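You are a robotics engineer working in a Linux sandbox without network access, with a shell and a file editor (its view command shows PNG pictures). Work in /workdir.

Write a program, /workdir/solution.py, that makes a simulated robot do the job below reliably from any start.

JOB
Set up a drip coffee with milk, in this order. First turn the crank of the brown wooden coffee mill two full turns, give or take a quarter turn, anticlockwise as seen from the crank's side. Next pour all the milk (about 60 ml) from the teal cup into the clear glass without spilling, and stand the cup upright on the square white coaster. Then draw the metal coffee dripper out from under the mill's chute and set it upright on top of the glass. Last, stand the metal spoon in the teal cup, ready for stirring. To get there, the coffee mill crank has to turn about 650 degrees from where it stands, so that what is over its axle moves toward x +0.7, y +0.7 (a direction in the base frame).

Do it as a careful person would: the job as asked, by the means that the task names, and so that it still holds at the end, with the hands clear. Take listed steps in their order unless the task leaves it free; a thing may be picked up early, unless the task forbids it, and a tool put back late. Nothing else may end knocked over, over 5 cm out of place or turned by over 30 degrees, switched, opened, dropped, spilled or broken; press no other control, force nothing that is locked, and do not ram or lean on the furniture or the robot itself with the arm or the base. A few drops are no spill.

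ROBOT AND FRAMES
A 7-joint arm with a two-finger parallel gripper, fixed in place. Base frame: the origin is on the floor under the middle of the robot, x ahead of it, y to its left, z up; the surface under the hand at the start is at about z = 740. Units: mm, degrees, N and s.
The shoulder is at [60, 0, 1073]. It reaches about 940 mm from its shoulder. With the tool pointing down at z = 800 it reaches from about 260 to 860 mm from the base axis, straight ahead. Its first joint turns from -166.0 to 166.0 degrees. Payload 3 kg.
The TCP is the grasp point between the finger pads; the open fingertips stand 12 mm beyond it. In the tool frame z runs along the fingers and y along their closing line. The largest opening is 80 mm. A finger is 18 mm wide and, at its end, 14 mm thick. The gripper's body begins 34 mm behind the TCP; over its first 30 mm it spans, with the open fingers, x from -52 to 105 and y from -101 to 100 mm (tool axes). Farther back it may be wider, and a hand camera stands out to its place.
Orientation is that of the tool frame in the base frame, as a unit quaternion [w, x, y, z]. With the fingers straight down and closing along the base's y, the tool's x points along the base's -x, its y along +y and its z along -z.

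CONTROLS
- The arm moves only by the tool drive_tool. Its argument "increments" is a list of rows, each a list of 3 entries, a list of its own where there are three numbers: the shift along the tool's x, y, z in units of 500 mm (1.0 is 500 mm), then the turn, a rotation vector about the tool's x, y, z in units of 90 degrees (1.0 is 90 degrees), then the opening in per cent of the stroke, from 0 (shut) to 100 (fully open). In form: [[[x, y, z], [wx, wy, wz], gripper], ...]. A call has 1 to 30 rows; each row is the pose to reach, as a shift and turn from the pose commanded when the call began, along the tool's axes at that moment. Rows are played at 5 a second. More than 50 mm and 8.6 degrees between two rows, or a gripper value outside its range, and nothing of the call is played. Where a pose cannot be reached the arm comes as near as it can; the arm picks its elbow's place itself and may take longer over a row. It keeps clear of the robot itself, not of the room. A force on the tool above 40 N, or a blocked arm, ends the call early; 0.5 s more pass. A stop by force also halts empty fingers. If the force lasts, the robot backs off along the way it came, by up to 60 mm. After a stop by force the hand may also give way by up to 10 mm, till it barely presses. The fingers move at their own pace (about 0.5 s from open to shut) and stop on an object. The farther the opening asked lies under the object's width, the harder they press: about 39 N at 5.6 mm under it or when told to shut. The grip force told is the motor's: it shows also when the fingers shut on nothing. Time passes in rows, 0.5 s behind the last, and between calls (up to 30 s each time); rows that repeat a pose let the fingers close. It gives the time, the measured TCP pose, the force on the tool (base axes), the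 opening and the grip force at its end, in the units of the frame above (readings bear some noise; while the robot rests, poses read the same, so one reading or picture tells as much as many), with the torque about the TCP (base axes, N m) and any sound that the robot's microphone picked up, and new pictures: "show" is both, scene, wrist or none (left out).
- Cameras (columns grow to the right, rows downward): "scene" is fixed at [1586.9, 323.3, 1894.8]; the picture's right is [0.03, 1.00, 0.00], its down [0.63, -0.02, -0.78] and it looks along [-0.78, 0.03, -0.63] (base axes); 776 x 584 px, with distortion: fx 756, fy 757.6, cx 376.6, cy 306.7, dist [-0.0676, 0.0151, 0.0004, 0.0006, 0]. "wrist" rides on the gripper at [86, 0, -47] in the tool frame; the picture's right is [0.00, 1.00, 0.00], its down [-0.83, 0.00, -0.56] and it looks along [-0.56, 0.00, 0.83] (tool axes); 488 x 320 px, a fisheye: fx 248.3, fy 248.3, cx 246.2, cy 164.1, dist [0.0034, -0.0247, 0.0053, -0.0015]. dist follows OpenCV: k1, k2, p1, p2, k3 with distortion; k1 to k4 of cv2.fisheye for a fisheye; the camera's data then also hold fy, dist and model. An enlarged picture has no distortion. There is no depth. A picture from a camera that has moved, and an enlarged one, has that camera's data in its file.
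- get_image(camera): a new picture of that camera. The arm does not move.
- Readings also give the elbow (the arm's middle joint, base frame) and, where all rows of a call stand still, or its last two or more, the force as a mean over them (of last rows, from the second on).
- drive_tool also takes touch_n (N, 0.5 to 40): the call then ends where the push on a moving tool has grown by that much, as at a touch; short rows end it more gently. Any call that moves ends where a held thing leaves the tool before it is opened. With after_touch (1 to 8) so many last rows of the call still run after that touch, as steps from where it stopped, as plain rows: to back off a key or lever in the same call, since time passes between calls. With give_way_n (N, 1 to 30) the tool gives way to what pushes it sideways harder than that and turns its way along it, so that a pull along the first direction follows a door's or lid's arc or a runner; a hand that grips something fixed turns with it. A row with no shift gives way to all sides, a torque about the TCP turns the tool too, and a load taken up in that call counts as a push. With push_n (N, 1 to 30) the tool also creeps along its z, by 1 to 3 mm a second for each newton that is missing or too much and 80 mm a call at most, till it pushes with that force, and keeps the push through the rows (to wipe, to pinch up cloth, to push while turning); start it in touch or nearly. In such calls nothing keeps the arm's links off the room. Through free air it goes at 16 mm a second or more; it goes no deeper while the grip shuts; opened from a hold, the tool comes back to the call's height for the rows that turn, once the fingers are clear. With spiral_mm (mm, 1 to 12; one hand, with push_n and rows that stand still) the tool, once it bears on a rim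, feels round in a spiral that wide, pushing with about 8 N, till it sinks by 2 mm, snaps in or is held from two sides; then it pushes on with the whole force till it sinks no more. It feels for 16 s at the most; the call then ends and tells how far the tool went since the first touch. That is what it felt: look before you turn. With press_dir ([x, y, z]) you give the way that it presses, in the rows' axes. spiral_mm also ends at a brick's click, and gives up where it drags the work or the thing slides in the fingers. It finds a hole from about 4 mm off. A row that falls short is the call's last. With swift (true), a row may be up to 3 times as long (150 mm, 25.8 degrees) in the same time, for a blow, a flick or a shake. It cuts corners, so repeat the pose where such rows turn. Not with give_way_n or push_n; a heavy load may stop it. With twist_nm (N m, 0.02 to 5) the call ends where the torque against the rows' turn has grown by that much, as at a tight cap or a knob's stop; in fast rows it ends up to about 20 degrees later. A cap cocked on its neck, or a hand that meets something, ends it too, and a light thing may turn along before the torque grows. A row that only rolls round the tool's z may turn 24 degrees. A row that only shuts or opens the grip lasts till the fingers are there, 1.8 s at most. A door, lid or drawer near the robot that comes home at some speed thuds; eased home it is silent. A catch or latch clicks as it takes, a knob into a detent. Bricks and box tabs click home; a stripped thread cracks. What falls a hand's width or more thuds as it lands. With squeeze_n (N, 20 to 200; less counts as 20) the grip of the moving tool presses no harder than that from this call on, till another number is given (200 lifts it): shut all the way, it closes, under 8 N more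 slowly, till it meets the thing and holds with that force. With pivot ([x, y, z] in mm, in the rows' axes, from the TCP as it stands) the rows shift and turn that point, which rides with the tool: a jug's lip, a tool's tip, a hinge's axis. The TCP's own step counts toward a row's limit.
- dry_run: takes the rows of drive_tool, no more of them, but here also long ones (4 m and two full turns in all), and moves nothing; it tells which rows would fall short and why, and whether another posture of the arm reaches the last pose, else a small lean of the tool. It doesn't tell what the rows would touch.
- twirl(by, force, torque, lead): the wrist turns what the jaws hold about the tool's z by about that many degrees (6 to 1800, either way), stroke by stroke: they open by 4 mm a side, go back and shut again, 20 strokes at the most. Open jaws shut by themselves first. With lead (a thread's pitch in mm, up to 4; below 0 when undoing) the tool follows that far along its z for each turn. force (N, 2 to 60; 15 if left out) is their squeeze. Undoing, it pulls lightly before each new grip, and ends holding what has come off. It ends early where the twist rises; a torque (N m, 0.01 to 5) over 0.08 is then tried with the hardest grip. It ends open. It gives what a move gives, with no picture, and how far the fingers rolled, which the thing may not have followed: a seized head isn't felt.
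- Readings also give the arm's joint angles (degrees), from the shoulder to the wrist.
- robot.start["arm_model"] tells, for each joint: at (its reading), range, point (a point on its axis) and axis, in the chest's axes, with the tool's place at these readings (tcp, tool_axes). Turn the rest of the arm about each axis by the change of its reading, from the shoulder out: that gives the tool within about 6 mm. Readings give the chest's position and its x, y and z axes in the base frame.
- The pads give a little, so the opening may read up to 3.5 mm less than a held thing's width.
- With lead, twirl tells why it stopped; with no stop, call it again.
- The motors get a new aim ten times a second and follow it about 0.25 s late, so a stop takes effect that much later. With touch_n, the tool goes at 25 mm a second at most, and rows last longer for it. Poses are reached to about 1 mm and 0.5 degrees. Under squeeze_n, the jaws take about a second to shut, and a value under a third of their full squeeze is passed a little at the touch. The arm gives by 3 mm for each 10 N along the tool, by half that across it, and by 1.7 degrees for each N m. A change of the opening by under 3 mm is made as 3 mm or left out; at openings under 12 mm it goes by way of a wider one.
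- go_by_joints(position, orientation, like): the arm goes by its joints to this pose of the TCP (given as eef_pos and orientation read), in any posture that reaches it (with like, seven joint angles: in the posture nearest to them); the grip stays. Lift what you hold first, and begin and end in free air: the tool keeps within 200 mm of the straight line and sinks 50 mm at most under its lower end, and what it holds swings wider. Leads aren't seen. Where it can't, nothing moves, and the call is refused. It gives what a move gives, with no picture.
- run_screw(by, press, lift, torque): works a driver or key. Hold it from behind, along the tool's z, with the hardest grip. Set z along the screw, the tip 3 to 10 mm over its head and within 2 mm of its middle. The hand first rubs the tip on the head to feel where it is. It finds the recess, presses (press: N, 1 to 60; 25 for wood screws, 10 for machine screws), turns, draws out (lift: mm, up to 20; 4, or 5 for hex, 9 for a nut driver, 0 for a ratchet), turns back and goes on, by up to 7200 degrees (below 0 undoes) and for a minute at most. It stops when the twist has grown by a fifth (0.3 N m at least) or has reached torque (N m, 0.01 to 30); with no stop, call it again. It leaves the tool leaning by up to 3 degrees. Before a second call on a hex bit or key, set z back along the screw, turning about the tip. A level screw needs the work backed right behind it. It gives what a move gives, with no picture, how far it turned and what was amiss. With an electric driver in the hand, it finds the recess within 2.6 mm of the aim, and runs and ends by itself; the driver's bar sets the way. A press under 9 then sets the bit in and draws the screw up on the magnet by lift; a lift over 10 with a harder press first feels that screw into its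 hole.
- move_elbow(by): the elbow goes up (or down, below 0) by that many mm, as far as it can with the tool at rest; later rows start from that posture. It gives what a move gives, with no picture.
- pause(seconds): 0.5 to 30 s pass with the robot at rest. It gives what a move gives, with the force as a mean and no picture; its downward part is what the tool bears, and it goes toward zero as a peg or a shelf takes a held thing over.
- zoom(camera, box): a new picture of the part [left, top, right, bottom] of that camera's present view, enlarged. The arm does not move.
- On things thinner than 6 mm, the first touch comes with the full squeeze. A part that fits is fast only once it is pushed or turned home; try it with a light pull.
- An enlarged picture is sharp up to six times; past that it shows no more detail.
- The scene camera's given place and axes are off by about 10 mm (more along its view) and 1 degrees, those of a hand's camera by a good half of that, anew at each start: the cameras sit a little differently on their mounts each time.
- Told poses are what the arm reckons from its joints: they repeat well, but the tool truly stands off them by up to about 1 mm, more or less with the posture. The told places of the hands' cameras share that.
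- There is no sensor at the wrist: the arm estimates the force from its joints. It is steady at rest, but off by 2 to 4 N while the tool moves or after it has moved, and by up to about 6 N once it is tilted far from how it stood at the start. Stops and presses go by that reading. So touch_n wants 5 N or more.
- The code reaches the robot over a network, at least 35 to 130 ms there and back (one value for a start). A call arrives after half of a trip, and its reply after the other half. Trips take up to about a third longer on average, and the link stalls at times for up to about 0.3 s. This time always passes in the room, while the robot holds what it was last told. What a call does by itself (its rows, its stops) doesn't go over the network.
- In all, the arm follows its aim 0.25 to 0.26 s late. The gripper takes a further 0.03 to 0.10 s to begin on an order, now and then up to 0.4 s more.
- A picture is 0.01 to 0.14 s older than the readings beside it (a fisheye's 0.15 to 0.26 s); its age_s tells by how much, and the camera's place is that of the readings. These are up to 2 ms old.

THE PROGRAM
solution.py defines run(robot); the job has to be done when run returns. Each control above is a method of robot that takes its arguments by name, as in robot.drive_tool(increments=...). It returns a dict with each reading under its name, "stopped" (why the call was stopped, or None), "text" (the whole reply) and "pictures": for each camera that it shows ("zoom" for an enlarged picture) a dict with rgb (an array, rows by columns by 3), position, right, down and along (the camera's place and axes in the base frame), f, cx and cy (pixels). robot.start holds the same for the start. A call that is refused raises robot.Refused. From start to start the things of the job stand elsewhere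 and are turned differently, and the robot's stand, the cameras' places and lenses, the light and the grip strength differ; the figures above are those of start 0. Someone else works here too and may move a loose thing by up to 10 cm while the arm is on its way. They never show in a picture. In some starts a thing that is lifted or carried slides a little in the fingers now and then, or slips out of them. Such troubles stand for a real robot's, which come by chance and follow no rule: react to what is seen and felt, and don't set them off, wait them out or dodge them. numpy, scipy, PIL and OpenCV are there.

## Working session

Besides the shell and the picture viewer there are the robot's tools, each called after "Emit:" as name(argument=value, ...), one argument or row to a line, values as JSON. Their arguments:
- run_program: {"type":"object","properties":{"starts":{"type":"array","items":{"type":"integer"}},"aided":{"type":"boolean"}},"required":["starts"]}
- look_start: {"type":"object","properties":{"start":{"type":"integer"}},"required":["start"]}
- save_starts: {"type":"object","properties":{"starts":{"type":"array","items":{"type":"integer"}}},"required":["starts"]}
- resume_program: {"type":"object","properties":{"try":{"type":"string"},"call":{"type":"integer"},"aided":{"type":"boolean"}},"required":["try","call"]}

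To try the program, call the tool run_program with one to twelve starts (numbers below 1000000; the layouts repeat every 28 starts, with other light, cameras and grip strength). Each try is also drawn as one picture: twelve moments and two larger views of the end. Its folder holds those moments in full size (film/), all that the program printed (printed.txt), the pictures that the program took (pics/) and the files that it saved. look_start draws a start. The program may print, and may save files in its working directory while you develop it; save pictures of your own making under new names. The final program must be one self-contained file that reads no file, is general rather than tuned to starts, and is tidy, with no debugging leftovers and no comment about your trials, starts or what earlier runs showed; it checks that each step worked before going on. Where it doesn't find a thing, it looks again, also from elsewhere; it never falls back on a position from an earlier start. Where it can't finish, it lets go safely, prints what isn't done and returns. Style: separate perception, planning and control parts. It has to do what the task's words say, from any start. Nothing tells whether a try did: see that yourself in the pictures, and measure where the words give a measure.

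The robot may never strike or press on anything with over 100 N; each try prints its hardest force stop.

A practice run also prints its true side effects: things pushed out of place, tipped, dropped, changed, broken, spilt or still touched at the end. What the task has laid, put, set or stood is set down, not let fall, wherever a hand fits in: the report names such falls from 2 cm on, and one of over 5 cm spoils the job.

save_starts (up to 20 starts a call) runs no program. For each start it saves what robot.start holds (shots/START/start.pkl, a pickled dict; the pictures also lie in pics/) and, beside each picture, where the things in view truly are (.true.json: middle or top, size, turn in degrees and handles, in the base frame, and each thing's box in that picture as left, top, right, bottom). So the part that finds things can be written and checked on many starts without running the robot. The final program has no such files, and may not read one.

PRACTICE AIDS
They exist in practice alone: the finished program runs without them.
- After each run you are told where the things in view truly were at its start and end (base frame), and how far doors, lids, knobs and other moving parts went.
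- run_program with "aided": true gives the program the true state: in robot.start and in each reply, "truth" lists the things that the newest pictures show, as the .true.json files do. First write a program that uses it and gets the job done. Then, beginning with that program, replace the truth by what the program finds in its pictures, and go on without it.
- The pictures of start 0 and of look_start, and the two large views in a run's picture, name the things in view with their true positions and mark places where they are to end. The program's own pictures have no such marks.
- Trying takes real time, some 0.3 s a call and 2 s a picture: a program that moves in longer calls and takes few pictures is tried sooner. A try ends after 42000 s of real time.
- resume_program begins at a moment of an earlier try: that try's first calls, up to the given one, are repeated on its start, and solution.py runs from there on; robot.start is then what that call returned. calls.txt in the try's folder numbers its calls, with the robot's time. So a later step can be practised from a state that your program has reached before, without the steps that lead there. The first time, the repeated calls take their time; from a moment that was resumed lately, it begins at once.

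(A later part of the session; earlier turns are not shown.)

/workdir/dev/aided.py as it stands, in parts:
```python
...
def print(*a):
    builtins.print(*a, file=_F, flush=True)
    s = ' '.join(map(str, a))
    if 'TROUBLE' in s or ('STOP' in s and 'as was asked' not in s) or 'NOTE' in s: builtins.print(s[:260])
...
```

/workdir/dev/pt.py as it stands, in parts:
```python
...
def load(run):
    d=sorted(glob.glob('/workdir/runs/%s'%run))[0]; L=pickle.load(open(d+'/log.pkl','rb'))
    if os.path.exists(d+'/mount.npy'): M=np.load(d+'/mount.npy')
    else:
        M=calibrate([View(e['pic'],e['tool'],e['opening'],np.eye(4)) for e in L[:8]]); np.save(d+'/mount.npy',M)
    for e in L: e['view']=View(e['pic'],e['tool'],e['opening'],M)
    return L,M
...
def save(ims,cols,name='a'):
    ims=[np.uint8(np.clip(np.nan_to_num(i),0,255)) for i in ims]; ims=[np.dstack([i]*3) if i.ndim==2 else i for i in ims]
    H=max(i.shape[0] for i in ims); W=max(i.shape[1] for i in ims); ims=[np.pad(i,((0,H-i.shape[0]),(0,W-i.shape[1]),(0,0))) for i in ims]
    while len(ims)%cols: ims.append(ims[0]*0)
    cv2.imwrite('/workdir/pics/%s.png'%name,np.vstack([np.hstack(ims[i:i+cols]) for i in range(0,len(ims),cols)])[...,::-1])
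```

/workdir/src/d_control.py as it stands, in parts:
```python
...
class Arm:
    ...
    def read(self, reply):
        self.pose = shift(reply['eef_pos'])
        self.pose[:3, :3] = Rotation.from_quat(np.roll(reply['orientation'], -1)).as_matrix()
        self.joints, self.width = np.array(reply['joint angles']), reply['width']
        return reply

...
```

```bash
cd /workdir; cat src/c_plan.py
```

```text
# ======================================================================================
# Planning
# ======================================================================================

HOVER = TABLE + 390     # height from which the arm may change its posture freely
OVER = 22.0             # height over its place from which a thing is set down
OPEN, KNOB_OPENING, SPOON_OPENING = 80.0, 36.0, 32.0
WIDTH = {'cup': 68, 'dripper': 62, 'spoon': 10}

# The knob is fixed to the crank and the mill is loose, so the hand either rolls along with the
# knob (pinch) or lets it turn between the fingers.  Rolls are about the axle, at the stroke's
# start and end; the lean is toward the mill.  They keep the hand and its camera off the mill.
Stroke = namedtuple('Stroke', 'start end rolls lean pinch')
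STROKES = [Stroke(0, 45, (72, 27), 25, True), Stroke(45, 70, (68, 43), 32, True),
           Stroke(70, 90, (63, 43), 32, True), Stroke(90, 110, (60, 40), 32, True),
           Stroke(110, 185, (48, 54), 34, False), Stroke(185, 230, (60, 15), 28, True),
           Stroke(230, 295, (75, 10), 22, True), Stroke(295, 360, (50, 50), 20, False)]

Route = namedtuple('Route', 'cost grip pose joints legs side grasp')


class Kinematics:
    """The arm's geometry, for many postures at a time."""

    def __init__(self, start):
        model = start['arm_model']
        axes, origin = np.array(start['chest axes']).T, np.array(start['chest position'])
        self.rest, self.limits = np.array(model['at']), np.array(model['range'])
        self.points = np.array(model['point']) @ axes.T + origin
        self.axes = unit(np.array(model['axis']) @ axes.T)
        self.skews = [np.cross(np.eye(3), axis) for axis in self.axes]
        self.tcp = axes @ model['tcp'] + origin
        self.tool_axes = Rotation.from_matrix(axes @ np.array(model['tool_axes']).T).as_matrix()
        self.shoulder = self.points[0]

    def forward(self, joints):
        """Place and axes of the tool, and each joint's place and axis."""
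        axes, offset = np.tile(np.eye(3), (len(joints), 1, 1)), np.zeros((len(joints), 3))
        places, directions = [], []
        for j, skew in enumerate(self.skews):
            places.append(axes @ self.points[j] + offset)
            directions.append(axes @ self.axes[j])
            angle = np.radians(joints[:, j] - self.rest[j])[:, None, None]
            axes = axes @ (np.eye(3) + np.sin(angle) * skew + (1 - np.cos(angle)) * (skew @ skew))
            offset = places[-1] - axes @ self.points[j]
        return axes @ self.tcp + offset, axes @ self.tool_axes, np.stack(places, 1), np.stack(directions, 1)

    def follow(self, poses, joints, rounds=4, relax=0):
        """Least joint motion toward the poses, as the arm moves; relaxing also shuns joint limits."""
        middle, half = self.limits.mean(1), np.diff(self.limits)[:, 0] / 2
        for i in range(relax + rounds):
            tcp, axes, places, directions = self.forward(joints)
            error = np.c_[(poses[:, :3, 3] - tcp) / 400,
                          Rotation.from_matrix(poses[:, :3, :3] @ np.swapaxes(axes, 1, 2)).as_rotvec()]
            slope = np.concatenate([np.cross(directions, tcp[:, None] - places) / 400, directions], 2)
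            slope_t = np.swapaxes(slope, 1, 2)
            ease = np.zeros((len(joints), 7, 1))
            if i < relax:
                ease[..., 0] = -0.3 * ((joints - middle) / half) ** 5
                ease[:, 2, 0] -= 0.15 * np.radians(joints[:, 2])
            change = ease + slope @ np.linalg.solve(slope_t @ slope + 3e-4 * np.eye(6), error[..., None] - slope_t @ ease)
            change = np.degrees(change[..., 0])
            joints = np.clip(joints + change / np.maximum(1, np.abs(change).max(1, keepdims=True) / 25), *self.limits.T)
        return joints, 400 * np.linalg.norm(error, axis=1), places

    def strain(self, joints):
        """Cost of postures near a joint's limit, near full stretch or bent over backward."""
        room = np.minimum(joints - self.limits[:, 0], self.limits[:, 1] - joints)
        near = np.maximum(0, 1 - room / [45, 20, 60, 12, 20, 20, 20])
        awkward = np.maximum(0, np.c_[50 - joints[:, 3], -40 - joints[:, 1], np.abs(joints[:, 2]) - 60]) / 12
        return 5 * (near ** 2).sum(1) + (awkward ** 2).sum(1)

    def postures(self, pose):
        """A few unlike postures that reach the pose."""
        seeds = np.array([[bearing(pose[:3, 3] - self.shoulder) + side, 15, -side, 115, forearm, 75, wrist]
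                          for side in (-25, 25) for forearm in (-120, 0, 120) for wrist in (-160, -45, 70)])
        joints, error, _ = self.follow(np.tile(pose, (len(seeds), 1, 1)), seeds, rounds=6, relax=24)
        found = []
        for i in np.argsort(self.strain(joints) + np.abs(joints[:, 2]) / 100):
            if error[i] < 1 and all(np.abs(joints[i] - other).max() > 40 for other in found):
                found.append(joints[i])
        return found[:3]


class Planner:
    """Chooses grips and ways by trying many, leg by leg, against the arm's reach and the room."""

    def __init__(self, kinematics, scene):
        self.kinematics, self.scene = kinematics, scene

    def outward(self, point):
        return bearing(point - self.kinematics.shoulder)

    def crowding(self, spheres, without):
        """Cost of coming near anything, for n ways with their balls at (n, m, 4)."""
        spheres = spheres.astype(np.float32)
        centres, radii = spheres[..., :3], spheres[..., 3]
        gaps = [(centres[..., 2] - TABLE - radii).min(1)]
        for name, pose in self.scene.at.items():
            if name not in without:
                local = carry(inverse(pose).astype(np.float32), centres)
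                gaps.append(np.min([(distance_to(solid, local) - radii).min(1) for solid in SOLIDS[name]], 0))
        gaps = np.array(gaps)
        cost = (4 * np.maximum(0, 1 - gaps / 20) ** 2 + 20 * np.maximum(0, 1 - gaps / 4) ** 2).sum(0)
        loose = (self.scene.clutter.distance(centres) - radii).min(1)
        return cost + 6 * np.clip(1 - loose / 30, 0, 3) ** 2 + np.where(gaps.min(0) < -1, np.inf, 0)

    def extend(self, routes, ways, opening=OPEN, held=None, without=(), side=False, keep=16):
        """Add a leg to each route in every way that ways(route) yields, and keep the best.

        A side leg is a way out from the route's present pose, which the route does not go on from.
        """
        options = [(route, list(way), penalty) for route in routes for way, penalty in ways(route)]
        if not options:
            return []
        paths = resample(np.array([[route.pose] + way for route, way, _ in options]), 35, 12)
        joints = np.array([route.joints for route, _, _ in options])
        costs = np.array([route.cost + penalty for route, _, penalty in options], float)
        strain, limbs = np.zeros(len(options)), []
        for poses in np.swapaxes(paths, 0, 1):
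            after, error, places = self.kinematics.follow(poses, joints)
            stride = np.abs(after - joints).max(1)
            costs += np.where(error > 2, np.inf, stride / 150 + np.maximum(0, stride - 20) / 4)
            joints, strain = after, np.maximum(strain, self.kinematics.strain(after))
            limbs.append(places[:, 5, None] + (places[:, 3] - places[:, 5])[:, None] * np.linspace(0, 1, 5)[:, None])
        limbs = np.concatenate(limbs, 1)
        costs += strain
        hand = hand_balls(opening)
        load = thing_balls(held) if held else np.zeros((0, 4))
        grips = np.array([route.grip for route, _, _ in options])
        for chunk in np.array_split(np.flatnonzero(np.isfinite(costs)), len(options) // 64 + 1):
            if len(chunk):
                spheres = np.concatenate([moved(paths[chunk], hand), moved(paths[chunk] @ inverse(grips[chunk])[:, None], load)], 2)
                spheres = spheres.reshape(len(chunk), -1, 4)
                arm = np.concatenate([limbs[chunk], np.full(limbs[chunk].shape[:2] + (1,), 62)], 2)
                costs[chunk] += self.crowding(np.concatenate([spheres, arm], 1), tuple(without) + (held,))
                costs[chunk] += self.cramping(np.concatenate([spheres, arm[:, ::5]], 1))
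        best = {}
        for i in np.argsort(costs):
            if not np.isfinite(costs[i]) or len(best) == keep:
                break
            route, way, _ = options[i]
            if side:
                route = route._replace(cost=costs[i], side=(way, joints[i]))
            else:
                route = route._replace(cost=costs[i], pose=way[-1], joints=joints[i], legs=route.legs + [way])
            best.setdefault((route.pose.round(1).tobytes(), tuple(np.round(route.joints[[2, 4, 6]] / 90))), route)
        return list(best.values())

    def cramping(self, spheres):
        """Cost of coming near the arm's own column."""
        offset = spheres[..., :3] - self.kinematics.shoulder
        offset[..., 2] = np.maximum(offset[..., 2] - 30, 0)
        gap = (np.linalg.norm(offset, axis=-1) - spheres[..., 3]).min(1) - 90
        return 10 * np.maximum(0, 1 - gap / 40) ** 2

    # ---- legs that all things share --------------------------------------------------

    @staticmethod
    def first(routes, purpose):
        if not routes:
            raise Trouble(f'no clear way to {purpose}')
        return routes[0]

    def reach(self, name, grasps, back, opening):
        """Routes that begin at the grasps (pose of the thing, grip, penalty), each with its way in."""
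        routes = [Route(penalty, grip, thing @ grip, joints, [], None, thing @ grip) for thing, grip, penalty in grasps
                  for joints in self.kinematics.postures(thing @ grip)]

        return self.extend(routes, lambda route: self.ways_up(route.pose @ shift(-back * Z)), opening,
                           without=[name], side=True, keep=24)

    @staticmethod
    def ways_up(low):
        """Ways between a low pose and the hovering height, straight or stepping aside first."""
        azimuth, pitch = aim(low)
        for swing, aside in ((0, 0), (-40, 0), (40, 0), (-35, 70), (35, -70), (-60, 140), (60, -140)):
            beside = shift(aside * heading(azimuth + 90)) @ low
            swung = shift(beside[:3, 3]) @ turn(Z, swing) @ shift(-beside[:3, 3]) @ beside
            for steeper in {0, np.clip(pitch, 60, 120) - pitch}:
                above = shift(Z * max(0, HOVER - low[2, 3])) @ swung @ turn(Y, -steeper)
                yield [low, swung if aside else low, above], abs(swing) / 80 + abs(aside) / 70

    def rise(self, routes, opening):
        """From wherever the empty hand is to the hovering height, in many more ways."""
        def ways(route):
            yield from self.ways_up(route.pose)
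            pitch = aim(route.pose)[1]
            for first, swing, steeper in product((30, 120), (0, -50, 50), {0, np.clip(pitch, 60, 120) - pitch}):
                for aside in [0 * Z, *(130 * heading(np.arange(0, 360, 45)))]:
                    spot = route.pose[:3, 3] * [1, 1, 0] + aside + Z * max(HOVER - 50, route.pose[2, 3])
                    above = standing(spot, swing) @ shift(-route.pose[:3, 3]) @ route.pose @ turn(Y, -steeper)
                    yield [route.pose, shift(first * Z) @ route.pose, above], 0.5 + abs(swing) / 80 + any(aside)
        return self.extend(routes, ways, opening, side=True, keep=1)

    def sweep(self, start, end):
        """Cost of going from one posture to another by the joints."""
        tcp, axes, _, _ = self.kinematics.forward(np.linspace(start, end, 20))
        poses = np.tile(np.eye(4), (20, 1, 1))
        poses[:, :3, :3], poses[:, :3, 3] = axes, tcp
        spheres = moved(poses, hand_balls(OPEN)).reshape(1, -1, 4)
        return (self.crowding(spheres, ()) + self.cramping(spheres))[0]

    def viewpoint(self, target, distance, swing, elevation):
        """High pose and posture with the wrist camera looking at a target, as steeply as the arm can."""
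        azimuth = self.outward(target) + swing
        for slope in range(elevation, 30, -6):
            sight = heading(azimuth) * np.cos(np.radians(slope)) - Z * np.sin(np.radians(slope))
            for far in range(distance, distance + 300, 20):
                pose = tool_pose(target - far * sight, azimuth + 180, 180 - slope - CAMERA_TILT) @ shift(-CAMERA_PLACE)
                if pose[2, 3] > HOVER - 60:
                    break
            for joints in self.kinematics.postures(pose)[:1]:
                if self.kinematics.strain(joints[None])[0] + self.sweep(joints, joints) < 1.5:
                    return pose, joints
        raise Trouble('there is no place to look from')

    def take_round(self, name):
        """Take the cup or the dripper from the side and above, just under its rim."""
        spot, top = self.scene.at[name][:3, 3], SOLIDS[name][0].top
        grasps = [(standing(spot, self.outward(spot) + swing), tool_pose([-short, 0, top - 15], 0, pitch),
                   abs(swing) / 100 + penalty)
                  for swing in range(-100, 101, 20) for pitch, short, penalty in ((52, 3, 0), (40, 6, 1), (66, 0, 0.5))]
        return self.reach(name, grasps, 75, OPEN)

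    def lift(self, routes, name, height=25):
        return self.extend(routes, lambda route: [([shift(Z * height) @ route.pose], 0)], WIDTH[name],
                           without=[name], keep=20)

    @staticmethod
    def transfers(route, goals, lifts):
        """Ways for the held thing from where it is to each goal (pose, penalty): up, across, down."""
        thing = route.pose @ inverse(route.grip)
        for goal, penalty in goals:
            for lift in lifts:
                height = max(thing[2, 3], goal[2, 3], TABLE + lift)
                way = [shift(Z * (height - end[2, 3])) @ end for end in (thing, goal)] + [goal]
                yield [pose @ route.grip for pose in way], penalty + lift / 100

    @staticmethod
    def facing(route, point, azimuth):
        """Upright pose of the held thing at the point, with the fingers toward the azimuth."""
        return standing(point, azimuth - aim(route.grip)[0])

    def bring(self, routes, name, spot, heights):
        """To just short of a spot, from where the wrist camera sees it past the held thing."""
        def ways(route):
            goals = [(self.facing(route, spot - 110 * heading(azimuth) + Z * height, azimuth), height / 100)
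                     for azimuth in self.outward(spot) + np.arange(-150, 151, 25) for height in heights]
            return self.transfers(route, goals, (0, 125, 235))
        return self.extend(routes, ways, WIDTH[name], name, keep=70)

    def set_down(self, routes, name, spot, on):
        """Legs: to just over the spot; then down onto it and away with the empty hand."""
        def ways(route):
            goals = [(self.facing(route, spot + OVER * Z, aim(route.pose)[0] + swing), abs(swing) / 100)
                     for swing in (0, -25, 25)]
            return self.transfers(route, goals, (0,))
        return self.leave(self.extend(routes, ways, WIDTH[name], name), name, OPEN, on)

    def leave(self, routes, name, opening, *others, sink=OVER, keep=16):
        def ways(route):
            down = shift(-sink * Z) @ route.pose
            yield [down, shift(15 * Z) @ down @ shift(-50 * Z)], 0
        return self.extend(routes, ways, opening, without=[name, *others], keep=keep)

    def foresee(self, routes, name, sequel):
        """Of routes that put a thing aside, the one after which the sequel goes best."""
        now, tried, rated = self.scene.at[name], [], []
        for route in routes:
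            place = route.legs[-1][0] @ inverse(route.grip)
            marks = carry(place, np.outer([-60, 60], X) if name == 'spoon' else np.zeros((1, 3)))
            if any(np.abs(marks - other).max() < 20 for other in tried):
                continue
            if len(tried) == 14 or (rated and route.cost + 5 > min(other.cost for other in rated)):
                break
            tried.append(marks)
            self.scene.at[name] = place
            rated += [route._replace(cost=risen.cost + after.cost) for risen in self.rise([route], OPEN) for after in sequel()[:1]]
        self.scene.at[name] = now
        return sorted(rated, key=lambda route: route.cost)

    # ---- the crank -----------------------------------------------------------------

    def strokes(self, start, end):
        """Poses of each stroke from one crank angle to another, and whether it pinches the knob."""
        mill = self.scene.at['mill']
        while start < end:
            stroke = next(stroke for stroke in STROKES if stroke.start <= start % 360 < stroke.end)
            offset = start - start % 360
            stop = min(end, offset + stroke.end)
            poses = []
            for angle in np.linspace(start, stop, int((stop - start) / 5) + 2):
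                roll = np.interp(angle - offset, [stroke.start, stroke.end], stroke.rolls)
                knob = carry(crank_pose(np.eye(4), angle), np.array([KNOB.low[0] + 10, 0, CRANK_RADIUS]))
                poses.append(mill @ shift(knob) @ turn(X, roll) @ tool_pose([0, 0, 0], 0, 90 - stroke.lean) @ shift(-Z))
            yield poses, stroke.pinch, stop
            start = stop

    def off_knob(self, pose):
        """The pose drawn back square to the axle."""
        axle = self.scene.at['mill'][:3, 0]
        return shift(-70 * unit(pose[:3, 2] - axle * (axle @ pose[:3, 2]))) @ pose

    def take_knob(self, angle):
        """Routes onto the knob, from postures that can also make a whole turn."""
        poses = [pose for stroke, _, _ in self.strokes(angle, angle + 360) for pose in (stroke[0], stroke[-1])]
        routes = [Route(0, np.eye(4), poses[0], joints, [], None, poses[0]) for joints in self.kinematics.postures(poses[0])]
        routes = self.extend(routes, lambda route: self.ways_up(self.off_knob(route.pose)), KNOB_OPENING,
                             without=['crank', 'mill'], side=True)
        return self.extend(routes, lambda route: [(poses, 0)], KNOB_OPENING, without=['crank', 'mill'])

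    # ---- the cup -------------------------------------------------------------------

    def bring_cup_to_glass(self, routes):
        return self.bring(routes, 'cup', self.scene.at['glass'][:3, 3], (30, 115))

    def tip_cup(self, routes):
        """To the brink with the lip over the glass, and on about the lip till the cup is empty."""
        mouth = self.scene.top('glass')
        taper = np.degrees(np.arctan2(CUP.top_radius - CUP.bottom_radius, CUP.top))

        def tipped(route, azimuth, tilt):
            height = max(12, 8 + 28 * np.tan(np.radians(90 - taper - tilt)))
            spin = turn(Z, aim(route.pose)[0] - aim(route.grip)[0] - azimuth)
            return (standing(mouth, azimuth) @ shift([-8, 0, height]) @ turn(Y, tilt)
                    @ shift([-CUP.top_radius, 0, -CUP.top]) @ spin @ route.grip)

        def ways(route):
            for aside in (0, -18, 18, -36, 36):
                azimuth = aim(route.pose)[0] + aside
                yield [tipped(route, azimuth, tilt) for tilt in (40, 50, 60, 70, 80, 92, 105)], abs(aside) / 40
        return self.extend(routes, ways, WIDTH['cup'], 'cup')

    # ---- the dripper ---------------------------------------------------------------

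    def sheltered(self):
        """Whether the dripper stands under the mill's head."""
        local = carry(inverse(self.scene.at['mill']), self.scene.at['dripper'][:3, 3])
        return distance_to(MILL_HEAD, local * [1, 1, 0] + Z * MILL_HEAD.low[2]) < DRIPPER.top_radius + 10

    def take_sheltered_dripper(self):
        """With level fingers from the mill's front: the camera passes the head, the hand the flange."""
        spot, inward = self.scene.at['dripper'][:3, 3], bearing(self.scene.at['mill'][:3, 1])
        grasps = [(standing(spot, inward + swing), tool_pose([-short, 0, DRIPPER.top - low], 0, pitch), (short - 8) / 2)
                  for swing in range(-30, 31, 10) for pitch, short, low in ((5, 9, 5), (5, 14, 7), (5, 19, 7))]
        return self.reach('dripper', grasps, 50, OPEN)

    def draw_out(self, routes):
        """Legs: off the mill's base; out from under the head to over bare table; down and away."""
        mill = self.scene.at['mill']
        spots = carry(mill, np.array([(x, y, 0) for x in range(-150, 181, 30) for y in (-120, -100, -75, -50, -25)], float))
        spots = spots[distance_to(MILL_BASE, carry(inverse(mill), spots)) > FLANGE.top_radius + 4]
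        footing = self.scene.footing(spots)

        def ways(route):
            thing = route.pose @ inverse(route.grip)
            for spot, room in zip(spots[footing > 22], footing[footing > 22]):
                for swing in (0, -20, 20, -40, 40):
                    goal = self.facing(route, spot + OVER * Z, aim(route.pose)[0] + swing)
                    way = [shift(-15 * mill[:3, 1]) @ thing, goal]
                    yield [pose @ route.grip for pose in way], max(0, 50 - room) / 8 + apart(goal, self.scene.at['glass'])[0] / 80
        raised = self.extend(routes, lambda route: [([shift(10 * Z - 3 * mill[:3, 1]) @ route.pose], 0)],
                             WIDTH['dripper'], without=['dripper'], keep=8)
        routes = self.leave(self.extend(raised, ways, WIDTH['dripper'], 'dripper', keep=120), 'dripper', OPEN, keep=120)
        return self.foresee(routes, 'dripper', lambda: self.cap_glass(self.lift(self.take_round('dripper'), 'dripper')))

    def cap_glass(self, routes):
        mouth = self.scene.top('glass')
        return self.set_down(self.bring(routes, 'dripper', mouth, (30,)), 'dripper', mouth, 'glass')

    # ---- the spoon -----------------------------------------------------------------

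    @staticmethod
    def spoon_grip(along, azimuth, pitch):
        """The fingertips end just over the table."""
        return tool_pose([along, 0, 2 + 12 * np.sin(np.radians(pitch)) + 9 * abs(np.cos(np.radians(pitch)))], azimuth, pitch)

    def take_spoon_by_end(self):
        """The fingers point toward the bowl, so that they still point down when the bowl does."""
        grasps = [(self.scene.at['spoon'], self.spoon_grip(along, azimuth, pitch), abs(along + 56) / 10 + penalty)
                  for along in (-66, -56, -46) for azimuth, pitch, penalty in ((0, 52, 0), (0, 64, 0.5), (0, 76, 1.5), (0, 88, 2.5), (180, 105, 3), (180, 92, 3))]
        return self.reach('spoon', grasps, 70, SPOON_OPENING)

    def take_spoon_anyhow(self):
        grasps = [(self.scene.at['spoon'], self.spoon_grip(along, azimuth, pitch), abs(along) / 100)
                  for along in (-66, -40, -15, 15) for azimuth in (0, 180) for pitch in (52, 70, 90)]
        return self.reach('spoon', grasps, 70, SPOON_OPENING)

    def park_spoon(self, routes):
        """Legs: to over bare table where the hand has room to take the handle's end; down and away."""
        middle = self.scene.at['spoon'][:3, 3]
        places = np.array([standing([middle[0] + x, middle[1] + y, TABLE], azimuth) for x in range(-300, 301, 25)
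                           for y in range(-300, 301, 25) for azimuth in range(0, 360, 20)])
        places = places[self.scene.footing(carry(places, np.outer(np.linspace(-70, 70, 6), X))).min(1) > 20]
        grip = shift(OVER * Z) @ self.spoon_grip(-56, 0, 52)
        spheres = np.vstack([moved(self.spoon_grip(-56, 0, 52), hand_balls(SPOON_OPENING)[FINGER_BALLS:]),
                             moved(grip, hand_balls(SPOON_OPENING)), thing_balls('spoon') + [0, 0, OVER, 10]])
        spheres = moved(places, spheres)
        length, angle = apart(places, self.scene.at['spoon'])
        costs = self.crowding(spheres, ['spoon']) + self.cramping(spheres) + length / 300 + angle / 300
        goals = []
        for i in np.argsort(costs):
            if len(goals) == 40 or not np.isfinite(costs[i]):
                break
            place = shift(OVER * Z) @ places[i]
            if all(length > 45 or angle > 30 for length, angle in (apart(place, other) for other, _ in goals)):
                goals.append((place, (costs[i] - costs.min()) / 2))
        routes = self.extend(routes[:10], lambda route: self.transfers(route, goals, (0, 185)), WIDTH['spoon'], 'spoon', keep=150)
        return self.foresee(self.leave(routes, 'spoon', SPOON_OPENING, keep=150), 'spoon',
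                            lambda: self.stand_spoon(self.bring_spoon(self.lift(self.take_spoon_by_end(), 'spoon'))))

    def bring_spoon(self, routes):
        """Still level, to high over the cup, which the wrist camera then sees."""
        def ways(route):
            goals = [(standing(self.scene.top('cup') + 130 * Z - 15 * heading(azimuth), azimuth), 0)
                     for azimuth in self.outward(self.scene.top('cup')) + np.arange(-165, 166, 30)]
            return self.transfers(route, goals, (0,))
        return self.extend(routes, ways, WIDTH['spoon'], 'spoon', keep=24)

    def stand_spoon(self, routes):
        """Legs: bowl down, just over the cup; then into it and away with the empty hand."""
        def ways(route):
            azimuth = bearing((route.pose @ inverse(route.grip))[:3, 0])
            for swing in (0, -25, 25):
                goal = (standing(self.scene.top('cup') + OVER * Z, azimuth + swing) @ shift(4 * X) @ turn(Y, 77)
                        @ shift([-BOWL.high[0], 0, -5]))
                yield [goal @ route.grip], abs(swing) / 100
        routes = self.extend(routes, ways, WIDTH['spoon'], 'spoon')
        return self.leave(routes, 'spoon', SPOON_OPENING, sink=CUP.top + OVER - 4)
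```

```bash
cd /workdir; cat src/d_control.py; cat dev/aided.py; cat dev/mk_aided.sh
```

```text
# ======================================================================================
# Control
# ======================================================================================

class Arm:
    """The robot's controls in terms of poses."""

    def __init__(self, robot):
        self.robot = robot
        self.read(robot.start)
        self.goal, self.opening = self.pose, OPEN

    def read(self, reply):
        self.pose = shift(reply['eef_pos'])
        self.pose[:3, :3] = Rotation.from_quat(np.roll(reply['orientation'], -1)).as_matrix()
        self.joints, self.width = np.array(reply['joint angles']), reply['width']
        return reply

    def drive(self, poses, **options):
        """Play the poses as rows; tells why the arm stopped early, if it did."""
        for chunk in np.array_split(poses, (len(poses) + 21) // 22):
            rows = [[(row[:3, 3] / 500).tolist(), (Rotation.from_matrix(row[:3, :3]).as_rotvec(degrees=True) / 90).tolist(),
                     100 * self.opening / OPEN] for row in inverse(self.goal) @ chunk]
            reply = self.read(self.robot.drive_tool(increments=rows, **options))
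            length, angle = apart(self.pose, chunk[-1])
            if reply['stopped'] or length > 12 or angle > 5:
                self.goal = self.pose
                return reply['stopped'] or 'the arm fell short'
            self.goal = chunk[-1]
        return None

    def move(self, way, step=35, step_angle=7, smooth=False, **options):
        """Along the way, halting briefly at its corners unless it is smooth."""
        poses = []
        for start, end in zip([self.goal, *way], way):
            if max(apart(start, end)) > 0.05:
                poses += list(resample(np.array([[start, end]]), step, step_angle)[0]) + ([] if smooth else [end])
        stop = self.drive(np.array(poses), **options) if poses else None
        if stop:
            raise Trouble(stop)

    def feel(self, pose, step):
        """Toward the pose; tells whether the tool touched something on the way."""
        stop = self.drive(resample(np.array([[self.goal, pose]]), step, 7)[0], touch_n=6)
        if stop and 'left' in stop:
            raise Trouble(stop)
        return stop is not None

    def jaws(self, opening, squeeze=200):
        self.opening = opening
        self.drive(np.array([self.goal, self.goal]), squeeze_n=squeeze)

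    def go_by_joints(self, pose, joints):
        quaternion = np.roll(Rotation.from_matrix(pose[:3, :3]).as_quat(), 1)
        reply = self.read(self.robot.go_by_joints(position=pose[:3, 3].tolist(), orientation=quaternion.tolist(),
                                                  like=joints.tolist()))
        self.goal = self.pose if reply['stopped'] else pose
        if reply['stopped']:
            raise Trouble(reply['stopped'])

    def wait(self, seconds):
        self.read(self.robot.pause(seconds=seconds))


class Barista:
    """Does the steps of the job, looking before each move that needs it and checking after."""

    def __init__(self, robot):
        self.robot, self.arm, self.scene = robot, Arm(robot), Scene()
        self.planner = Planner(Kinematics(robot.start), self.scene)
        self.held, self.grip = None, np.eye(4)
        self.crank_start = self.crank_angle = None
        self.poured = False

    # ---- getting about ---------------------------------------------------------------

    def here(self):
        return [Route(0, self.grip, self.arm.goal, self.arm.joints, [], None, None)]

    def rise(self):
        """Empty-handed up to the hovering height."""
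        if self.arm.goal[2, 3] < HOVER - 65:
            self.arm.move(self.planner.first(self.planner.rise(self.here(), self.arm.opening), 'rise').side[0])

    def hover(self, pose, joints):
        """To a high pose in the posture given, by way of a folded posture if the direct way is tight."""
        self.rise()
        kinematics = self.planner.kinematics
        if self.planner.sweep(self.arm.joints, joints) < 2:
            try:
                return self.arm.go_by_joints(pose, joints)
            except self.robot.Refused:
                pass
        for posture in (self.arm.joints, joints):
            tcp = kinematics.forward(posture[None])[0][0]
            azimuth = self.planner.outward(tcp)
            folded = np.array([[azimuth, -15, 0, 120, 0, 70, np.clip(posture[6], -120, 60)]])
            tcp, axes, _, _ = kinematics.forward(folded)
            between = shift(tcp[0])
            between[:3, :3] = axes[0]
            self.arm.go_by_joints(between, folded[0])
        return self.arm.go_by_joints(pose, joints)

    # ---- looking ---------------------------------------------------------------------

    def picture(self, target=None, radius=0):
        """A wrist picture, enlarged on the ball round the target if there is one."""
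        self.arm.wait(0.5)
        box = self.scene.window(self.robot.start['pictures']['wrist'], self.arm.pose, target, radius)
        if box is None:
            return self.scene.view(self.robot.get_image(camera='wrist'), 'wrist', self.arm.pose)
        return self.scene.view(self.robot.zoom(camera='wrist', box=box), 'zoom', self.arm.pose)

    def view_from(self, target, distance, swing, elevation, radius=None):
        self.hover(*self.planner.viewpoint(target, distance, swing, elevation))
        return self.picture() if radius is None else self.picture(target, radius)

    def survey(self):
        camera = self.robot.start['pictures']['scene']
        eye, sight = np.array(camera['position']), np.array(camera['along'])
        middle = self.planner.outward(eye + sight * (TABLE + 50 - eye[2]) / sight[2])
        shoulder = self.planner.kinematics.shoulder * [1, 1, 0]
        views = []
        for aside, reach, swing, elevation in ((-36, 540, 20, 62), (-36, 500, -25, 82), (-12, 520, 30, 82), (-12, 560, -25, 62),
                                               (12, 560, 25, 62), (12, 520, -30, 82), (36, 500, 25, 82), (36, 540, -20, 62)):
            views.append(self.view_from(shoulder + reach * heading(middle + aside) + (TABLE + 50) * Z, 480, swing, elevation))
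        self.scene.survey(views)

    def look_at_mill(self):
        target = carry(self.scene.at['mill'], np.array([-40, 0, 140.0]))
        views = [self.view_from(target, 340, swing, elevation, 140) for swing, elevation in ((-50, 62), (0, 80), (35, 58))]
        angle = self.scene.refind_mill(views)
        self.crank_angle = angle if self.crank_angle is None else self.crank_angle + wrap(angle - self.crank_angle)

    def look_for(self, *names):
        """Find things afresh, from high up."""
        for name in names:
            target = self.scene.top(name)
            views = [self.view_from(target, 400, swing, elevation, 170) for swing, elevation in ((-25, 64), (25, 76))]
            if not self.scene.refind(name, views, 130):
                raise Trouble(f'the {name} is not to be seen')

    def glance(self, name):
        """Update a thing's place from where the hand is; tells how far it has moved."""
        before = self.scene.at[name]
        if not self.scene.refind(name, [self.picture(self.scene.top(name), 140)], 110):
            raise Trouble(f'the {name} is not where it was')
        return sum(apart(before, self.scene.at[name]))

    # ---- taking and setting down -------------------------------------------------------

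    def take(self, name, routes, opening):
        """Go the best route's way in, aim again from close by, and close on the thing."""
        route = self.planner.first(routes, f'take the {name}')
        (before, beside, above), joints = route.side
        planned = self.scene.at[name]
        self.hover(above, joints)
        self.arm.jaws(opening)
        self.arm.move([beside, before])
        if self.glance(name) > 20:
            self.arm.move([beside, above])
            raise Trouble(f'the {name} has been moved')
        grasp = self.scene.at[name] @ inverse(planned) @ route.grasp
        self.arm.move([self.scene.at[name] @ inverse(planned) @ before])
        if self.arm.feel(grasp, 5) and apart(self.arm.pose, grasp)[0] > 4:
            raise Trouble(f'the fingers met something short of the {name}')
        self.arm.jaws(0)
        if abs(self.arm.width - WIDTH[name]) > 7:
            raise Trouble(f'the fingers missed the {name}')
        self.held, self.grip = name, route.grip
        return route

    def go(self, routes, purpose, legs=1):
        """Carry the held thing along the first legs of the best route."""
        route = self.planner.first(routes, purpose)
        for leg in route.legs[:legs]:
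            self.arm.move(leg, step=25, step_angle=6)
        return route

    def check_hold(self):
        """Measure how the held thing sits in the fingers."""
        if abs(self.arm.width - WIDTH[self.held]) > 9:
            raise Trouble(f'the {self.held} has slipped out')
        self.grip = self.scene.grip_on(self.held, self.picture(), self.grip)

    def put(self, way, opening):
        """Lower the held thing till it stands, let go and draw back."""
        down, away = way
        near = shift(Z * min(12, self.arm.goal[2, 3] - down[2, 3])) @ down
        if not (self.arm.feel(near, 5) or self.arm.feel(shift(-8 * Z) @ down, 1.5)):
            raise Trouble(f'there is nothing under the {self.held}')
        if self.arm.pose[2, 3] - down[2, 3] > 18:
            raise Trouble(f'the {self.held} met something on its way down')
        self.scene.at[self.held] = self.scene.settled(self.held, self.arm.pose @ inverse(self.grip))
        self.arm.jaws(opening)
        self.held, self.grip = None, np.eye(4)
        self.arm.move([self.arm.goal @ inverse(down) @ away], step=15)

    # ---- the steps ---------------------------------------------------------------------

    def grind(self):
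        self.look_at_mill()
        if self.crank_start is None:
            self.crank_start = self.crank_angle
        end = self.crank_start + CRANK_TURN
        (before, beside, above), joints = self.planner.first(self.planner.take_knob(self.crank_angle), 'take the knob').side
        self.hover(above, joints)
        self.arm.jaws(KNOB_OPENING)
        self.arm.move([beside, before])
        self.picture()
        for i, (poses, pinch, angle) in enumerate(self.planner.strokes(self.crank_angle, end)):
            if i == 0 and self.arm.feel(poses[0], 5):
                raise Trouble('the fingers met something short of the knob')
            self.arm.move(poses[:1], smooth=True)
            self.arm.jaws(0 if pinch else 22.5, squeeze=20)
            if pinch and not 16 < self.arm.width < 23:
                raise Trouble('the fingers missed the knob')
            self.arm.move(poses[1:], smooth=True)
            self.crank_angle = angle
            self.arm.jaws(KNOB_OPENING)
        self.arm.move([self.planner.off_knob(self.arm.goal)])
        self.scene.at['crank'] = crank_pose(self.scene.at['mill'], self.crank_angle)
        self.look_at_mill()

    def pour(self):
        plan = self.planner
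        self.look_for('glass', 'cup')
        self.take('cup', plan.tip_cup(plan.bring_cup_to_glass(plan.lift(plan.take_round('cup'), 'cup'))), OPEN)
        self.go(plan.tip_cup(plan.bring_cup_to_glass(plan.lift(self.here(), 'cup'))), 'bring the cup to the glass', 2)
        self.glance('glass')
        self.check_hold()
        upright = self.arm.goal
        way = plan.first(plan.tip_cup(self.here()), 'pour').legs[0]
        self.arm.move(way[:1], step=10, step_angle=4)
        self.arm.move(way[1:], step=10, step_angle=2, smooth=True)
        self.arm.wait(3)
        self.picture()
        self.arm.move(way[-2::-1] + [upright], step=15, step_angle=5, smooth=True)
        self.check_hold()
        self.poured = True

    def stand_cup(self):
        plan = self.planner
        spot = self.scene.top('coaster')
        self.go(plan.set_down(plan.bring(self.here(), 'cup', spot, (30, 115)), 'cup', spot, 'coaster'), 'bring the cup to the coaster')
        self.glance('coaster')
        self.check_hold()
        self.put(self.go(plan.set_down(self.here(), 'cup', self.scene.top('coaster'), 'coaster'), 'set the cup down').legs[1], OPEN)
        self.look_for('cup')

    def cap_glass(self):
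        plan = self.planner
        if plan.sheltered():
            self.take('dripper', plan.draw_out(plan.take_sheltered_dripper()), OPEN)
            self.put(self.go(plan.draw_out(self.here()), 'draw the dripper out', 2).legs[2], OPEN)
        self.take('dripper', plan.cap_glass(plan.lift(plan.take_round('dripper'), 'dripper')), OPEN)
        self.go(plan.cap_glass(plan.lift(self.here(), 'dripper')), 'bring the dripper to the glass', 2)
        self.glance('glass')
        self.check_hold()
        self.put(self.go(plan.set_down(self.here(), 'dripper', self.scene.top('glass'), 'glass'), 'set the dripper down').legs[1], OPEN)
        self.look_for('dripper')

    def stand_spoon(self):
        plan = self.planner
        self.look_for('spoon')

        def direct():
            return plan.stand_spoon(plan.bring_spoon(plan.lift(plan.take_spoon_by_end(), 'spoon')))
        routes = direct()
        if not routes or routes[0].cost > 12:
            parking = plan.park_spoon(plan.lift(plan.take_spoon_anyhow(), 'spoon'))
            if parking and (not routes or parking[0].cost < routes[0].cost):
                self.take('spoon', parking, SPOON_OPENING)
                self.put(self.go(plan.park_spoon(plan.lift(self.here(), 'spoon')), 'put the spoon aside', 2).legs[2], SPOON_OPENING)
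                routes = direct()
        self.take('spoon', routes, SPOON_OPENING)
        self.go(plan.stand_spoon(plan.bring_spoon(plan.lift(self.here(), 'spoon'))), 'bring the spoon to the cup', 2)
        self.glance('cup')
        self.check_hold()
        self.put(self.go(plan.stand_spoon(self.here()), 'stand the spoon in the cup').legs[1], SPOON_OPENING)
        self.look_for('cup')


CRANK_TURN = 685


import pickle, time, builtins
_F = open('dev.txt', 'w')
def print(*a):
    builtins.print(*a, file=_F, flush=True)
    s = ' '.join(map(str, a))
    if 'TROUBLE' in s or ('STOP' in s and 'as was asked' not in s) or 'NOTE' in s: builtins.print(s[:260])
NAMES = {'cup': 'tooth mug', 'glass': 'glass', 'coaster': 'blank coaster', 'dripper': 'coffee dripper', 'spoon': 'spoon'}
LOG = []
class Scene(TrueScene):
    T = {}
    def __init__(s): pass
    def window(s, camera, tool, target, radius):
        if target is None: return None
        L = carry(inverse(tool), target) - CAMERA_PLACE
        x, y, z = L[1], L @ [-.829, 0, -.559], L @ [-.559, 0, .829]
        r = np.hypot(x, y) + 1e-9; t = np.arctan2(r, z); c = np.array([camera['cx'], camera['cy']]) + camera['f'] * t * np.array([x, y]) / r
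        h = camera['f'] * np.arctan(radius / np.linalg.norm(L))
        if h > 140: return None
        c = np.clip(c, h, [487 - h, 319 - h])
        return [int(c[0] - h), int(c[1] - h), int(c[0] + h), int(c[1] + h)]
    def view(s, reply, key, tool):
        for t in reply['truth']: s.T[t['name']] = t
        LOG.append(dict(pic=reply['pictures'][key], tool=tool, truth=dict(s.T), fresh=[t['name'] for t in reply['truth']], held=B.held, grip=B.grip, opening=B.arm.width, step=STEP[0], at=dict(getattr(s, 'at', {}))))
        return tool
    def survey(s, views): pass
    def refind_mill(s, views):
        c = s.T['coffee mill crank']; ax = np.array(c['axis'])
        if 'coffee mill' in s.T and np.abs(wrap(s.T['coffee mill']['yaw'] - bearing(-ax))) < 2: yaw = s.T['coffee mill']['yaw']
        else: yaw = bearing(-ax)
        m = standing(c['pivot'], yaw) @ shift([70, 5, -142]); m[2, 3] = TABLE
        s.at['mill'] = m; s.at['crank'] = crank_pose(m, c['now']); print('mill', m[:3, 3].round(1), yaw, c['now'])
        return c['now']
    def refind(s, name, views, r):
        t = s.T[NAMES[name]]; P = true_pose(t, name)
        if name == 'spoon':
            if apart(P, s.at[name])[1] > 90: P = P @ turn(Z, 180)
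        else: P = standing(P[:3, 3], bearing(s.at[name][:3, 0]))
        print('   refind', name, P[:3, 3], 'moved', np.round(apart(P, s.at[name]), 1), 'tilt', t.get('tilt'))
        if apart(P, s.at[name])[0] > 12: print('NOTE moved', STEP[0], name, s.at[name][:3, 3].round(), P[:3, 3], len(LOG))
        s.at[name] = P; return True
    def grip_on(s, name, tool, grip):
        t = s.T[NAMES[name]]; P = tool @ inverse(grip); mid = carry(P, Z * {'cup': 50, 'dripper': 30, 'spoon': 5}[name])
        print('   in hand', name, 'off', (np.array(t['centre']) - mid).round(1), 'tilt', t.get('tilt'), 'w', B.arm.width)
        if np.linalg.norm(np.array(t['centre']) - mid) > 6 or t.get('tilt', 0) > 6: print('NOTE in hand', STEP[0], name, (np.array(t['centre']) - mid).round(1), t.get('tilt'), B.arm.width, len(LOG))
        return grip
    def settled(s, name, P): return standing(P[:3, 3], bearing(P[:3, 0]))
_drive = Arm.drive
def drive(self, poses, **o):
    r = _drive(self, poses, **o)
    if r: print('   STOP', r, self.pose[:3, 3], 'wanted', poses[-1][:3, 3].round(1), self.joints.round())
    return r
Arm.drive = drive
_first = Planner.first
def first(routes, purpose):
    r = _first(routes, purpose)
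    if hasattr(r, 'cost'): print(' plan', purpose, 'cost %.1f' % r.cost, 'aim', np.round(aim(r.pose)), r.joints.round())
    return r
Planner.first = staticmethod(first)
STEP = ['']
def run(robot):
    global B
    np.set_printoptions(suppress=True, linewidth=200)
    B = Barista(robot)
    for t in robot.start['truth']: Scene.T[t['name']] = t
    TrueScene.__init__(B.scene, Scene.T)
    try:
        for step in STEPS:
            STEP[0] = step; print('==', step)
            for k in range(3):
                try: getattr(B, step)(); break
                except Trouble as e:
                    print('TROUBLE', step, e, B.held, B.arm.pose[:3, 3], B.arm.width)
                    B.picture()
                    if B.held or k == 2: raise
    except Trouble as e: pass
    finally: pickle.dump(LOG, open('log.pkl', 'wb'))
cd /workdir; (cat src/a_head.py src/c_plan.py src/d_control.py dev/truthscene.py dev/aided.py; echo "STEPS='$1'.split()") > solution.py; python -c "import ast;ast.parse(open('solution.py').read())"
```

```bash
cd /workdir; cat dev/pt.py; cat dev/t8.py; cat dev/t9.py; cat dev/truthscene.py; cat dev/plantest.py; ls; ls runs* 2>/dev/null | head -40
```

```text
import sys,glob,pickle,time,os
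for f in ['src/a_head.py']+sorted(glob.glob('/workdir/src/b*.py')): exec(compile(open(os.path.join('/workdir',f)).read(),f,'exec'))
np.set_printoptions(suppress=True,linewidth=200,precision=2)
NAMES = {'cup': 'tooth mug', 'glass': 'glass', 'coaster': 'blank coaster', 'dripper': 'coffee dripper', 'spoon': 'spoon'}
def true_pose(T,name):
    if name=='mill':
        c=T['coffee mill crank']; ax=np.array(c['axis']); yaw=bearing(-ax)
        if 'coffee mill' in T and abs(wrap(T['coffee mill']['yaw']-yaw))<2: yaw=T['coffee mill']['yaw']
        m=standing(c['pivot'],yaw)@shift([70,5,-142]); m[2,3]=TABLE; return m
    t=T[NAMES[name]]; c=t['centre']; return standing([c[0],c[1],t['foot_top_z'][0]],t['yaw'])
def load(run):
    d=sorted(glob.glob('/workdir/runs/%s'%run))[0]; L=pickle.load(open(d+'/log.pkl','rb'))
    if os.path.exists(d+'/mount.npy'): M=np.load(d+'/mount.npy')
    else:
        M=calibrate([View(e['pic'],e['tool'],e['opening'],np.eye(4)) for e in L[:8]]); np.save(d+'/mount.npy',M)
    for e in L: e['view']=View(e['pic'],e['tool'],e['opening'],M)
    return L,M
RUNS=[os.path.basename(os.path.dirname(p)) for p in sorted(glob.glob('/workdir/runs/*/log.pkl')) if int(p.split('/')[3][:3])>10]
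def save(ims,cols,name='a'):
    ims=[np.uint8(np.clip(np.nan_to_num(i),0,255)) for i in ims]; ims=[np.dstack([i]*3) if i.ndim==2 else i for i in ims]
    H=max(i.shape[0] for i in ims); W=max(i.shape[1] for i in ims); ims=[np.pad(i,((0,H-i.shape[0]),(0,W-i.shape[1]),(0,0))) for i in ims]
    while len(ims)%cols: ims.append(ims[0]*0)
    cv2.imwrite('/workdir/pics/%s.png'%name,np.vstack([np.hstack(ims[i:i+cols]) for i in range(0,len(ims),cols)])[...,::-1])
exec(open('/workdir/dev/pt.py').read())
rng=np.random.default_rng(0); R={}
_search=search
def search(*a,**k):
    global LAST; LAST=_search(*a,**k); return LAST
for r in sys.argv[1:] or RUNS:
    L,M=load(r); S=Scene(); S.at,d=pickle.load(open('/tmp/scene_%s.pkl'%r,'rb')); S.room=Room.__new__(Room); S.room.__dict__=d
    jobs=[('glass',[15,16]),('cup',[17,18]),('cup',[19]),('glass',[20]),('H',[21]),('H',[23]),('coaster',[24]),('H',[25]),('cup',[26,27]),('dripper',[28]),('dripper',[29]),('glass',[30]),('H',[31]),('dripper',[32,33]),('spoon',[34,35]),('spoon',[36])]
    if L[-3]['held']=='spoon': n=len(L); jobs+=[('cup',[n-4]),('H',[n-3]),('cup',[n-2,n-1])]
    for k,(name,idx) in enumerate(jobs):
        if max(idx)>=len(L) or (name=='H' and not L[idx[0]]['held']) or (k==11 and not L[30]['held']) or (k>13 and L[idx[0]]['step']!='stand_spoon') or (r=='013_start10' and k>13): continue
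        e=L[idx[-1]]; S.at={n:p for n,p in e['at'].items() if n!=e['held']}; views=[View(L[i]['pic'],L[i]['tool'],L[i]['opening'],M) for i in idx]; t=time.time()
        if name=='H':
            g=S.grip_on(e['held'],views[0],e['grip']); hz=Z*{'cup':50,'dripper':30,'spoon':5}[e['held']]; c=np.array(e['truth'][NAMES[e['held']]]['centre'])
            R.setdefault((k,'H'+e['held']),[]).append('%.1f/%.1f:%.2f'%(np.linalg.norm(carry(e['tool']@inverse(g),hz)-c),np.linalg.norm(carry(e['tool']@inverse(e['grip']),hz)-c),LAST[1])); continue
        if e['held']: views[0].blank(moved(e['tool']@inverse(e['grip']),thing_balls(e['held']))+[0,0,0,3])
        if k==18: del S.at['spoon']
        G=true_pose(e['truth'],name); mid=G[:3,3]+np.r_[rng.normal(size=2)*30,0]
        P,s=S.look(name,views,mid,120,S.room.near_table); t=time.time()-t
        far=S.room.near_table.copy(); cx,cy,_=S.room.cells(G[:3,3]); ii,jj=np.indices(far.shape); far&=np.hypot(ii-cx,jj-cy)*6>25
        Q,s2=S.look(name,views,mid,120,far)
        R.setdefault((k,name,len(idx)),[]).append('%.1f:%.2f(%.2f)'%(np.linalg.norm((P-G)[:3,3]),s,s2 if np.linalg.norm((Q-P)[:3,3])>8 else 0))
for k in sorted(R): print(k,' '.join(R[k]))
exec(open('/workdir/dev/pt.py').read())
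ims=[]
for r,i in (('012_start0',21),('013_start2',21),('013_start5',21),('012_start0',-3),('013_start2',-3),('013_start3',-3),('012_start0',-2),('013_start2',-1),('013_start3',-2)):
    L,M=load(r); e=L[i]; v=e['view']; im=(v.rgb*(0.6+0.4*v.open[...,None])).astype(np.uint8)
    if e['held']:
        P=e['tool']@inverse(e['grip']); m=marks_of(e['held'],0,1e3*Z)
        for p in v.project(carry(P,m[:,:3])): cv2.circle(im,np.int32(np.round(p)),1,(255,0,255),-1)
    else: im=im[84:404]
    ims.append(im)
save(ims,3)
def true_pose(t, name):
    c = np.array(t['centre'], float); z = t['foot_top_z'][0]
    return standing([c[0], c[1], z], t['yaw'])
NAMES = {'cup': 'tooth mug', 'glass': 'glass', 'coaster': 'blank coaster', 'dripper': 'coffee dripper', 'spoon': 'spoon'}
class ModelClutter:
    def __init__(s, mill):
        s.inv = inverse(mill).astype(np.float32)
        s.S = [((-310,45),Drum(118,192,101,101)),((0,0),Box((-228,33,160),(-213,58,225))),((0,0),Box((-340,-125,116),(-280,-45,196))),((-241,-24),Drum(0,120,14,14)),
               ((-70,115),Drum(0,80,42,42)),((-70,214),Drum(0,80,42,42)),((0,0),Box((58,85,0),(96,330,32))),((0,0),Box((185,270,0),(275,450,14))),((0,0),Box((215,285,0),(245,315,290))),((0,0),Box((210,300,200),(250,440,290))),((0,0),Box((220,370,290),(240,440,460))),
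               ((0,0),Box((480,-105,0),(810,155,100))),((600,25),Drum(100,180,95,95)),((0,0),Box((575,-115,150),(625,165,175)))]
    def distance(s, P):
        L = carry(s.inv, P)
        return np.min([distance_to(so, L - np.float32([c[0], c[1], 0])) for c, so in s.S], 0)
class TrueScene:
    def __init__(s, T):
        s.at = {n: true_pose(T[m], n) for n, m in NAMES.items()}
        s.at['mill'] = s.at['dripper'] @ shift([0, 15, -12]); s.at['crank'] = crank_pose(s.at['mill'], 70)
        s.clutter = ModelClutter(s.at['mill'])
    def top(s, name):
        so = SOLIDS[name][0]
        return carry(s.at[name], Z * (so.top if isinstance(so, Drum) else so.high[2]))
    def footing(s, P):
        L = carry(inverse(s.at['mill']), P.reshape(-1, 3)); d = np.minimum(L[:, 1] + 155, L[:, 0] + 125)
        return np.minimum(d, s.clutter.distance(P.reshape(-1, 3) + 5 * Z)).reshape(P.shape[:-1])
import sys,time,pickle; sys.path.insert(0,'/workdir')
from tab import truth
for f in ('src/a_head.py','src/c_plan.py','dev/truthscene.py'): exec(open('/workdir/'+f).read())
np.set_printoptions(suppress=True,linewidth=200)
def desc(P,sc):
    L=inverse(sc.at['mill'])@P
    return '(%d,%d,%d|az%d p%d)'%(*L[:3,3],wrap(bearing(np.cross(Z,L[:3,1]))-90),np.degrees(np.arctan2(-L[2,2],L[2,0])))
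def show(tag,r,sc,t0):
    print('  %-7s cost %.1f %.1fs'%(tag,r.cost,time.time()-t0),'in',desc(r.side[0][-1],sc) if r.side else '',r.side[1].round().astype(int) if r.side else '','->',' '.join(desc(l[-1],sc) for l in r.legs),r.joints.round().astype(int),' '.join(trace)); trace.clear()
_ext=Planner.extend
def ext(self,*a,**k):
    r=_ext(self,*a,**k); trace.append('%d:%.1f'%(len(r),r[0].cost if r else -1)); return r
Planner.extend=ext; trace=[]; THR=12

def attempt(tag,f):
    t0=time.time(); rs=f()
    if not rs: print('  ',tag,'FAIL',trace); trace.clear(); return None
    show(tag,rs[0],sc,t0); return rs[0]
for s in map(int,sys.argv[2:]):
    d=pickle.load(open(f'/workdir/shots/{s}/start.pkl','rb')); sc=TrueScene(truth(s)); sc.at['crank']=crank_pose(sc.at['mill'],35)
    pl=Planner(Kinematics(d),sc); print(s,end='')
    if 'c' in sys.argv[1]:
        r=attempt('cup',lambda: pl.tip_cup(pl.bring_cup_to_glass(pl.lift(pl.take_round('cup'),'cup'))))
        if r:
            q=r.joints[None]
            for P in resample(np.array([r.legs[-1][::-1]+[r.legs[-2][-1]]]),20,6)[0]: q,_,_=pl.kinematics.follow(P[None],q)
            r=Route(0,r.grip,r.legs[-2][-1],q[0],[],None,None)
            attempt('coast',lambda: pl.set_down(pl.bring([r],'cup',sc.top('coaster'),(30,115)),'cup',sc.top('coaster'),'coaster'))
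    sc.at['cup']=sc.at['coaster']@shift(4*Z)
    if 'd' in sys.argv[1]:
        r=attempt('draw',lambda: pl.draw_out(pl.take_sheltered_dripper()))
        if r:
            sc.at['dripper']=r.legs[-1][0]@inverse(r.grip)
            attempt('drip',lambda: pl.set_down(pl.bring(pl.lift(pl.take_round('dripper'),'dripper'),'dripper',sc.top('glass'),(30,)),'dripper',sc.top('glass'),'glass'))
    sc.at['dripper']=sc.at['glass']@shift(95*Z)
    if 's' in sys.argv[1]:
        f=lambda: pl.stand_spoon(pl.bring_spoon(pl.lift(pl.take_spoon_by_end(),'spoon')))
        r=attempt('spoon',f)
        if r is None or r.cost>THR:
            r=attempt('park',lambda: pl.park_spoon(pl.lift(pl.take_spoon_anyhow(),'spoon')))
            if r: sc.at['spoon']=r.legs[-1][0]@inverse(r.grip); print('     spoon at',(inverse(sc.at['mill'])@sc.at['spoon'])[:2,3].round(),round(bearing((inverse(sc.at['mill'])@sc.at['spoon'])[:3,0]))); attempt('spoon2',f)
dev
pics
runs
shots
solution.py
src
start0
tab.py
003_start4
004_start0
005_start6
006_start6
007_start6
008_start8
009_start8
010_start6
011_start6
012_start0
012_start1
012_start4
013_start10
013_start2
013_start3
013_start32
013_start5
013_start7
```

```bash
cd /workdir; cat > dev/t10.py <<'E'
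exec(open('/workdir/dev/pt.py').read())
ims=[]
r=sys.argv[1]
L,M=load(r)
for i in map(int,sys.argv[2:]):
    im=L[i]['pic']['rgb']
    if im.shape[0]>320: im=cv2.resize(im,(320,320),interpolation=cv2.INTER_AREA)
    im=np.pad(im,((0,0),(0,488-im.shape[1]),(0,0))).copy()
    cv2.putText(im,'%d %s'%(i,L[i]['step']),(5,15),0,0.5,(255,0,255),1)
    ims.append(im)
save(ims,4)
print(len(L))
E
python dev/t10.py 012_start0 15 17 19 20 21 22 23 24 25 26 28 29 30 31 32 36
```

```text
41
```

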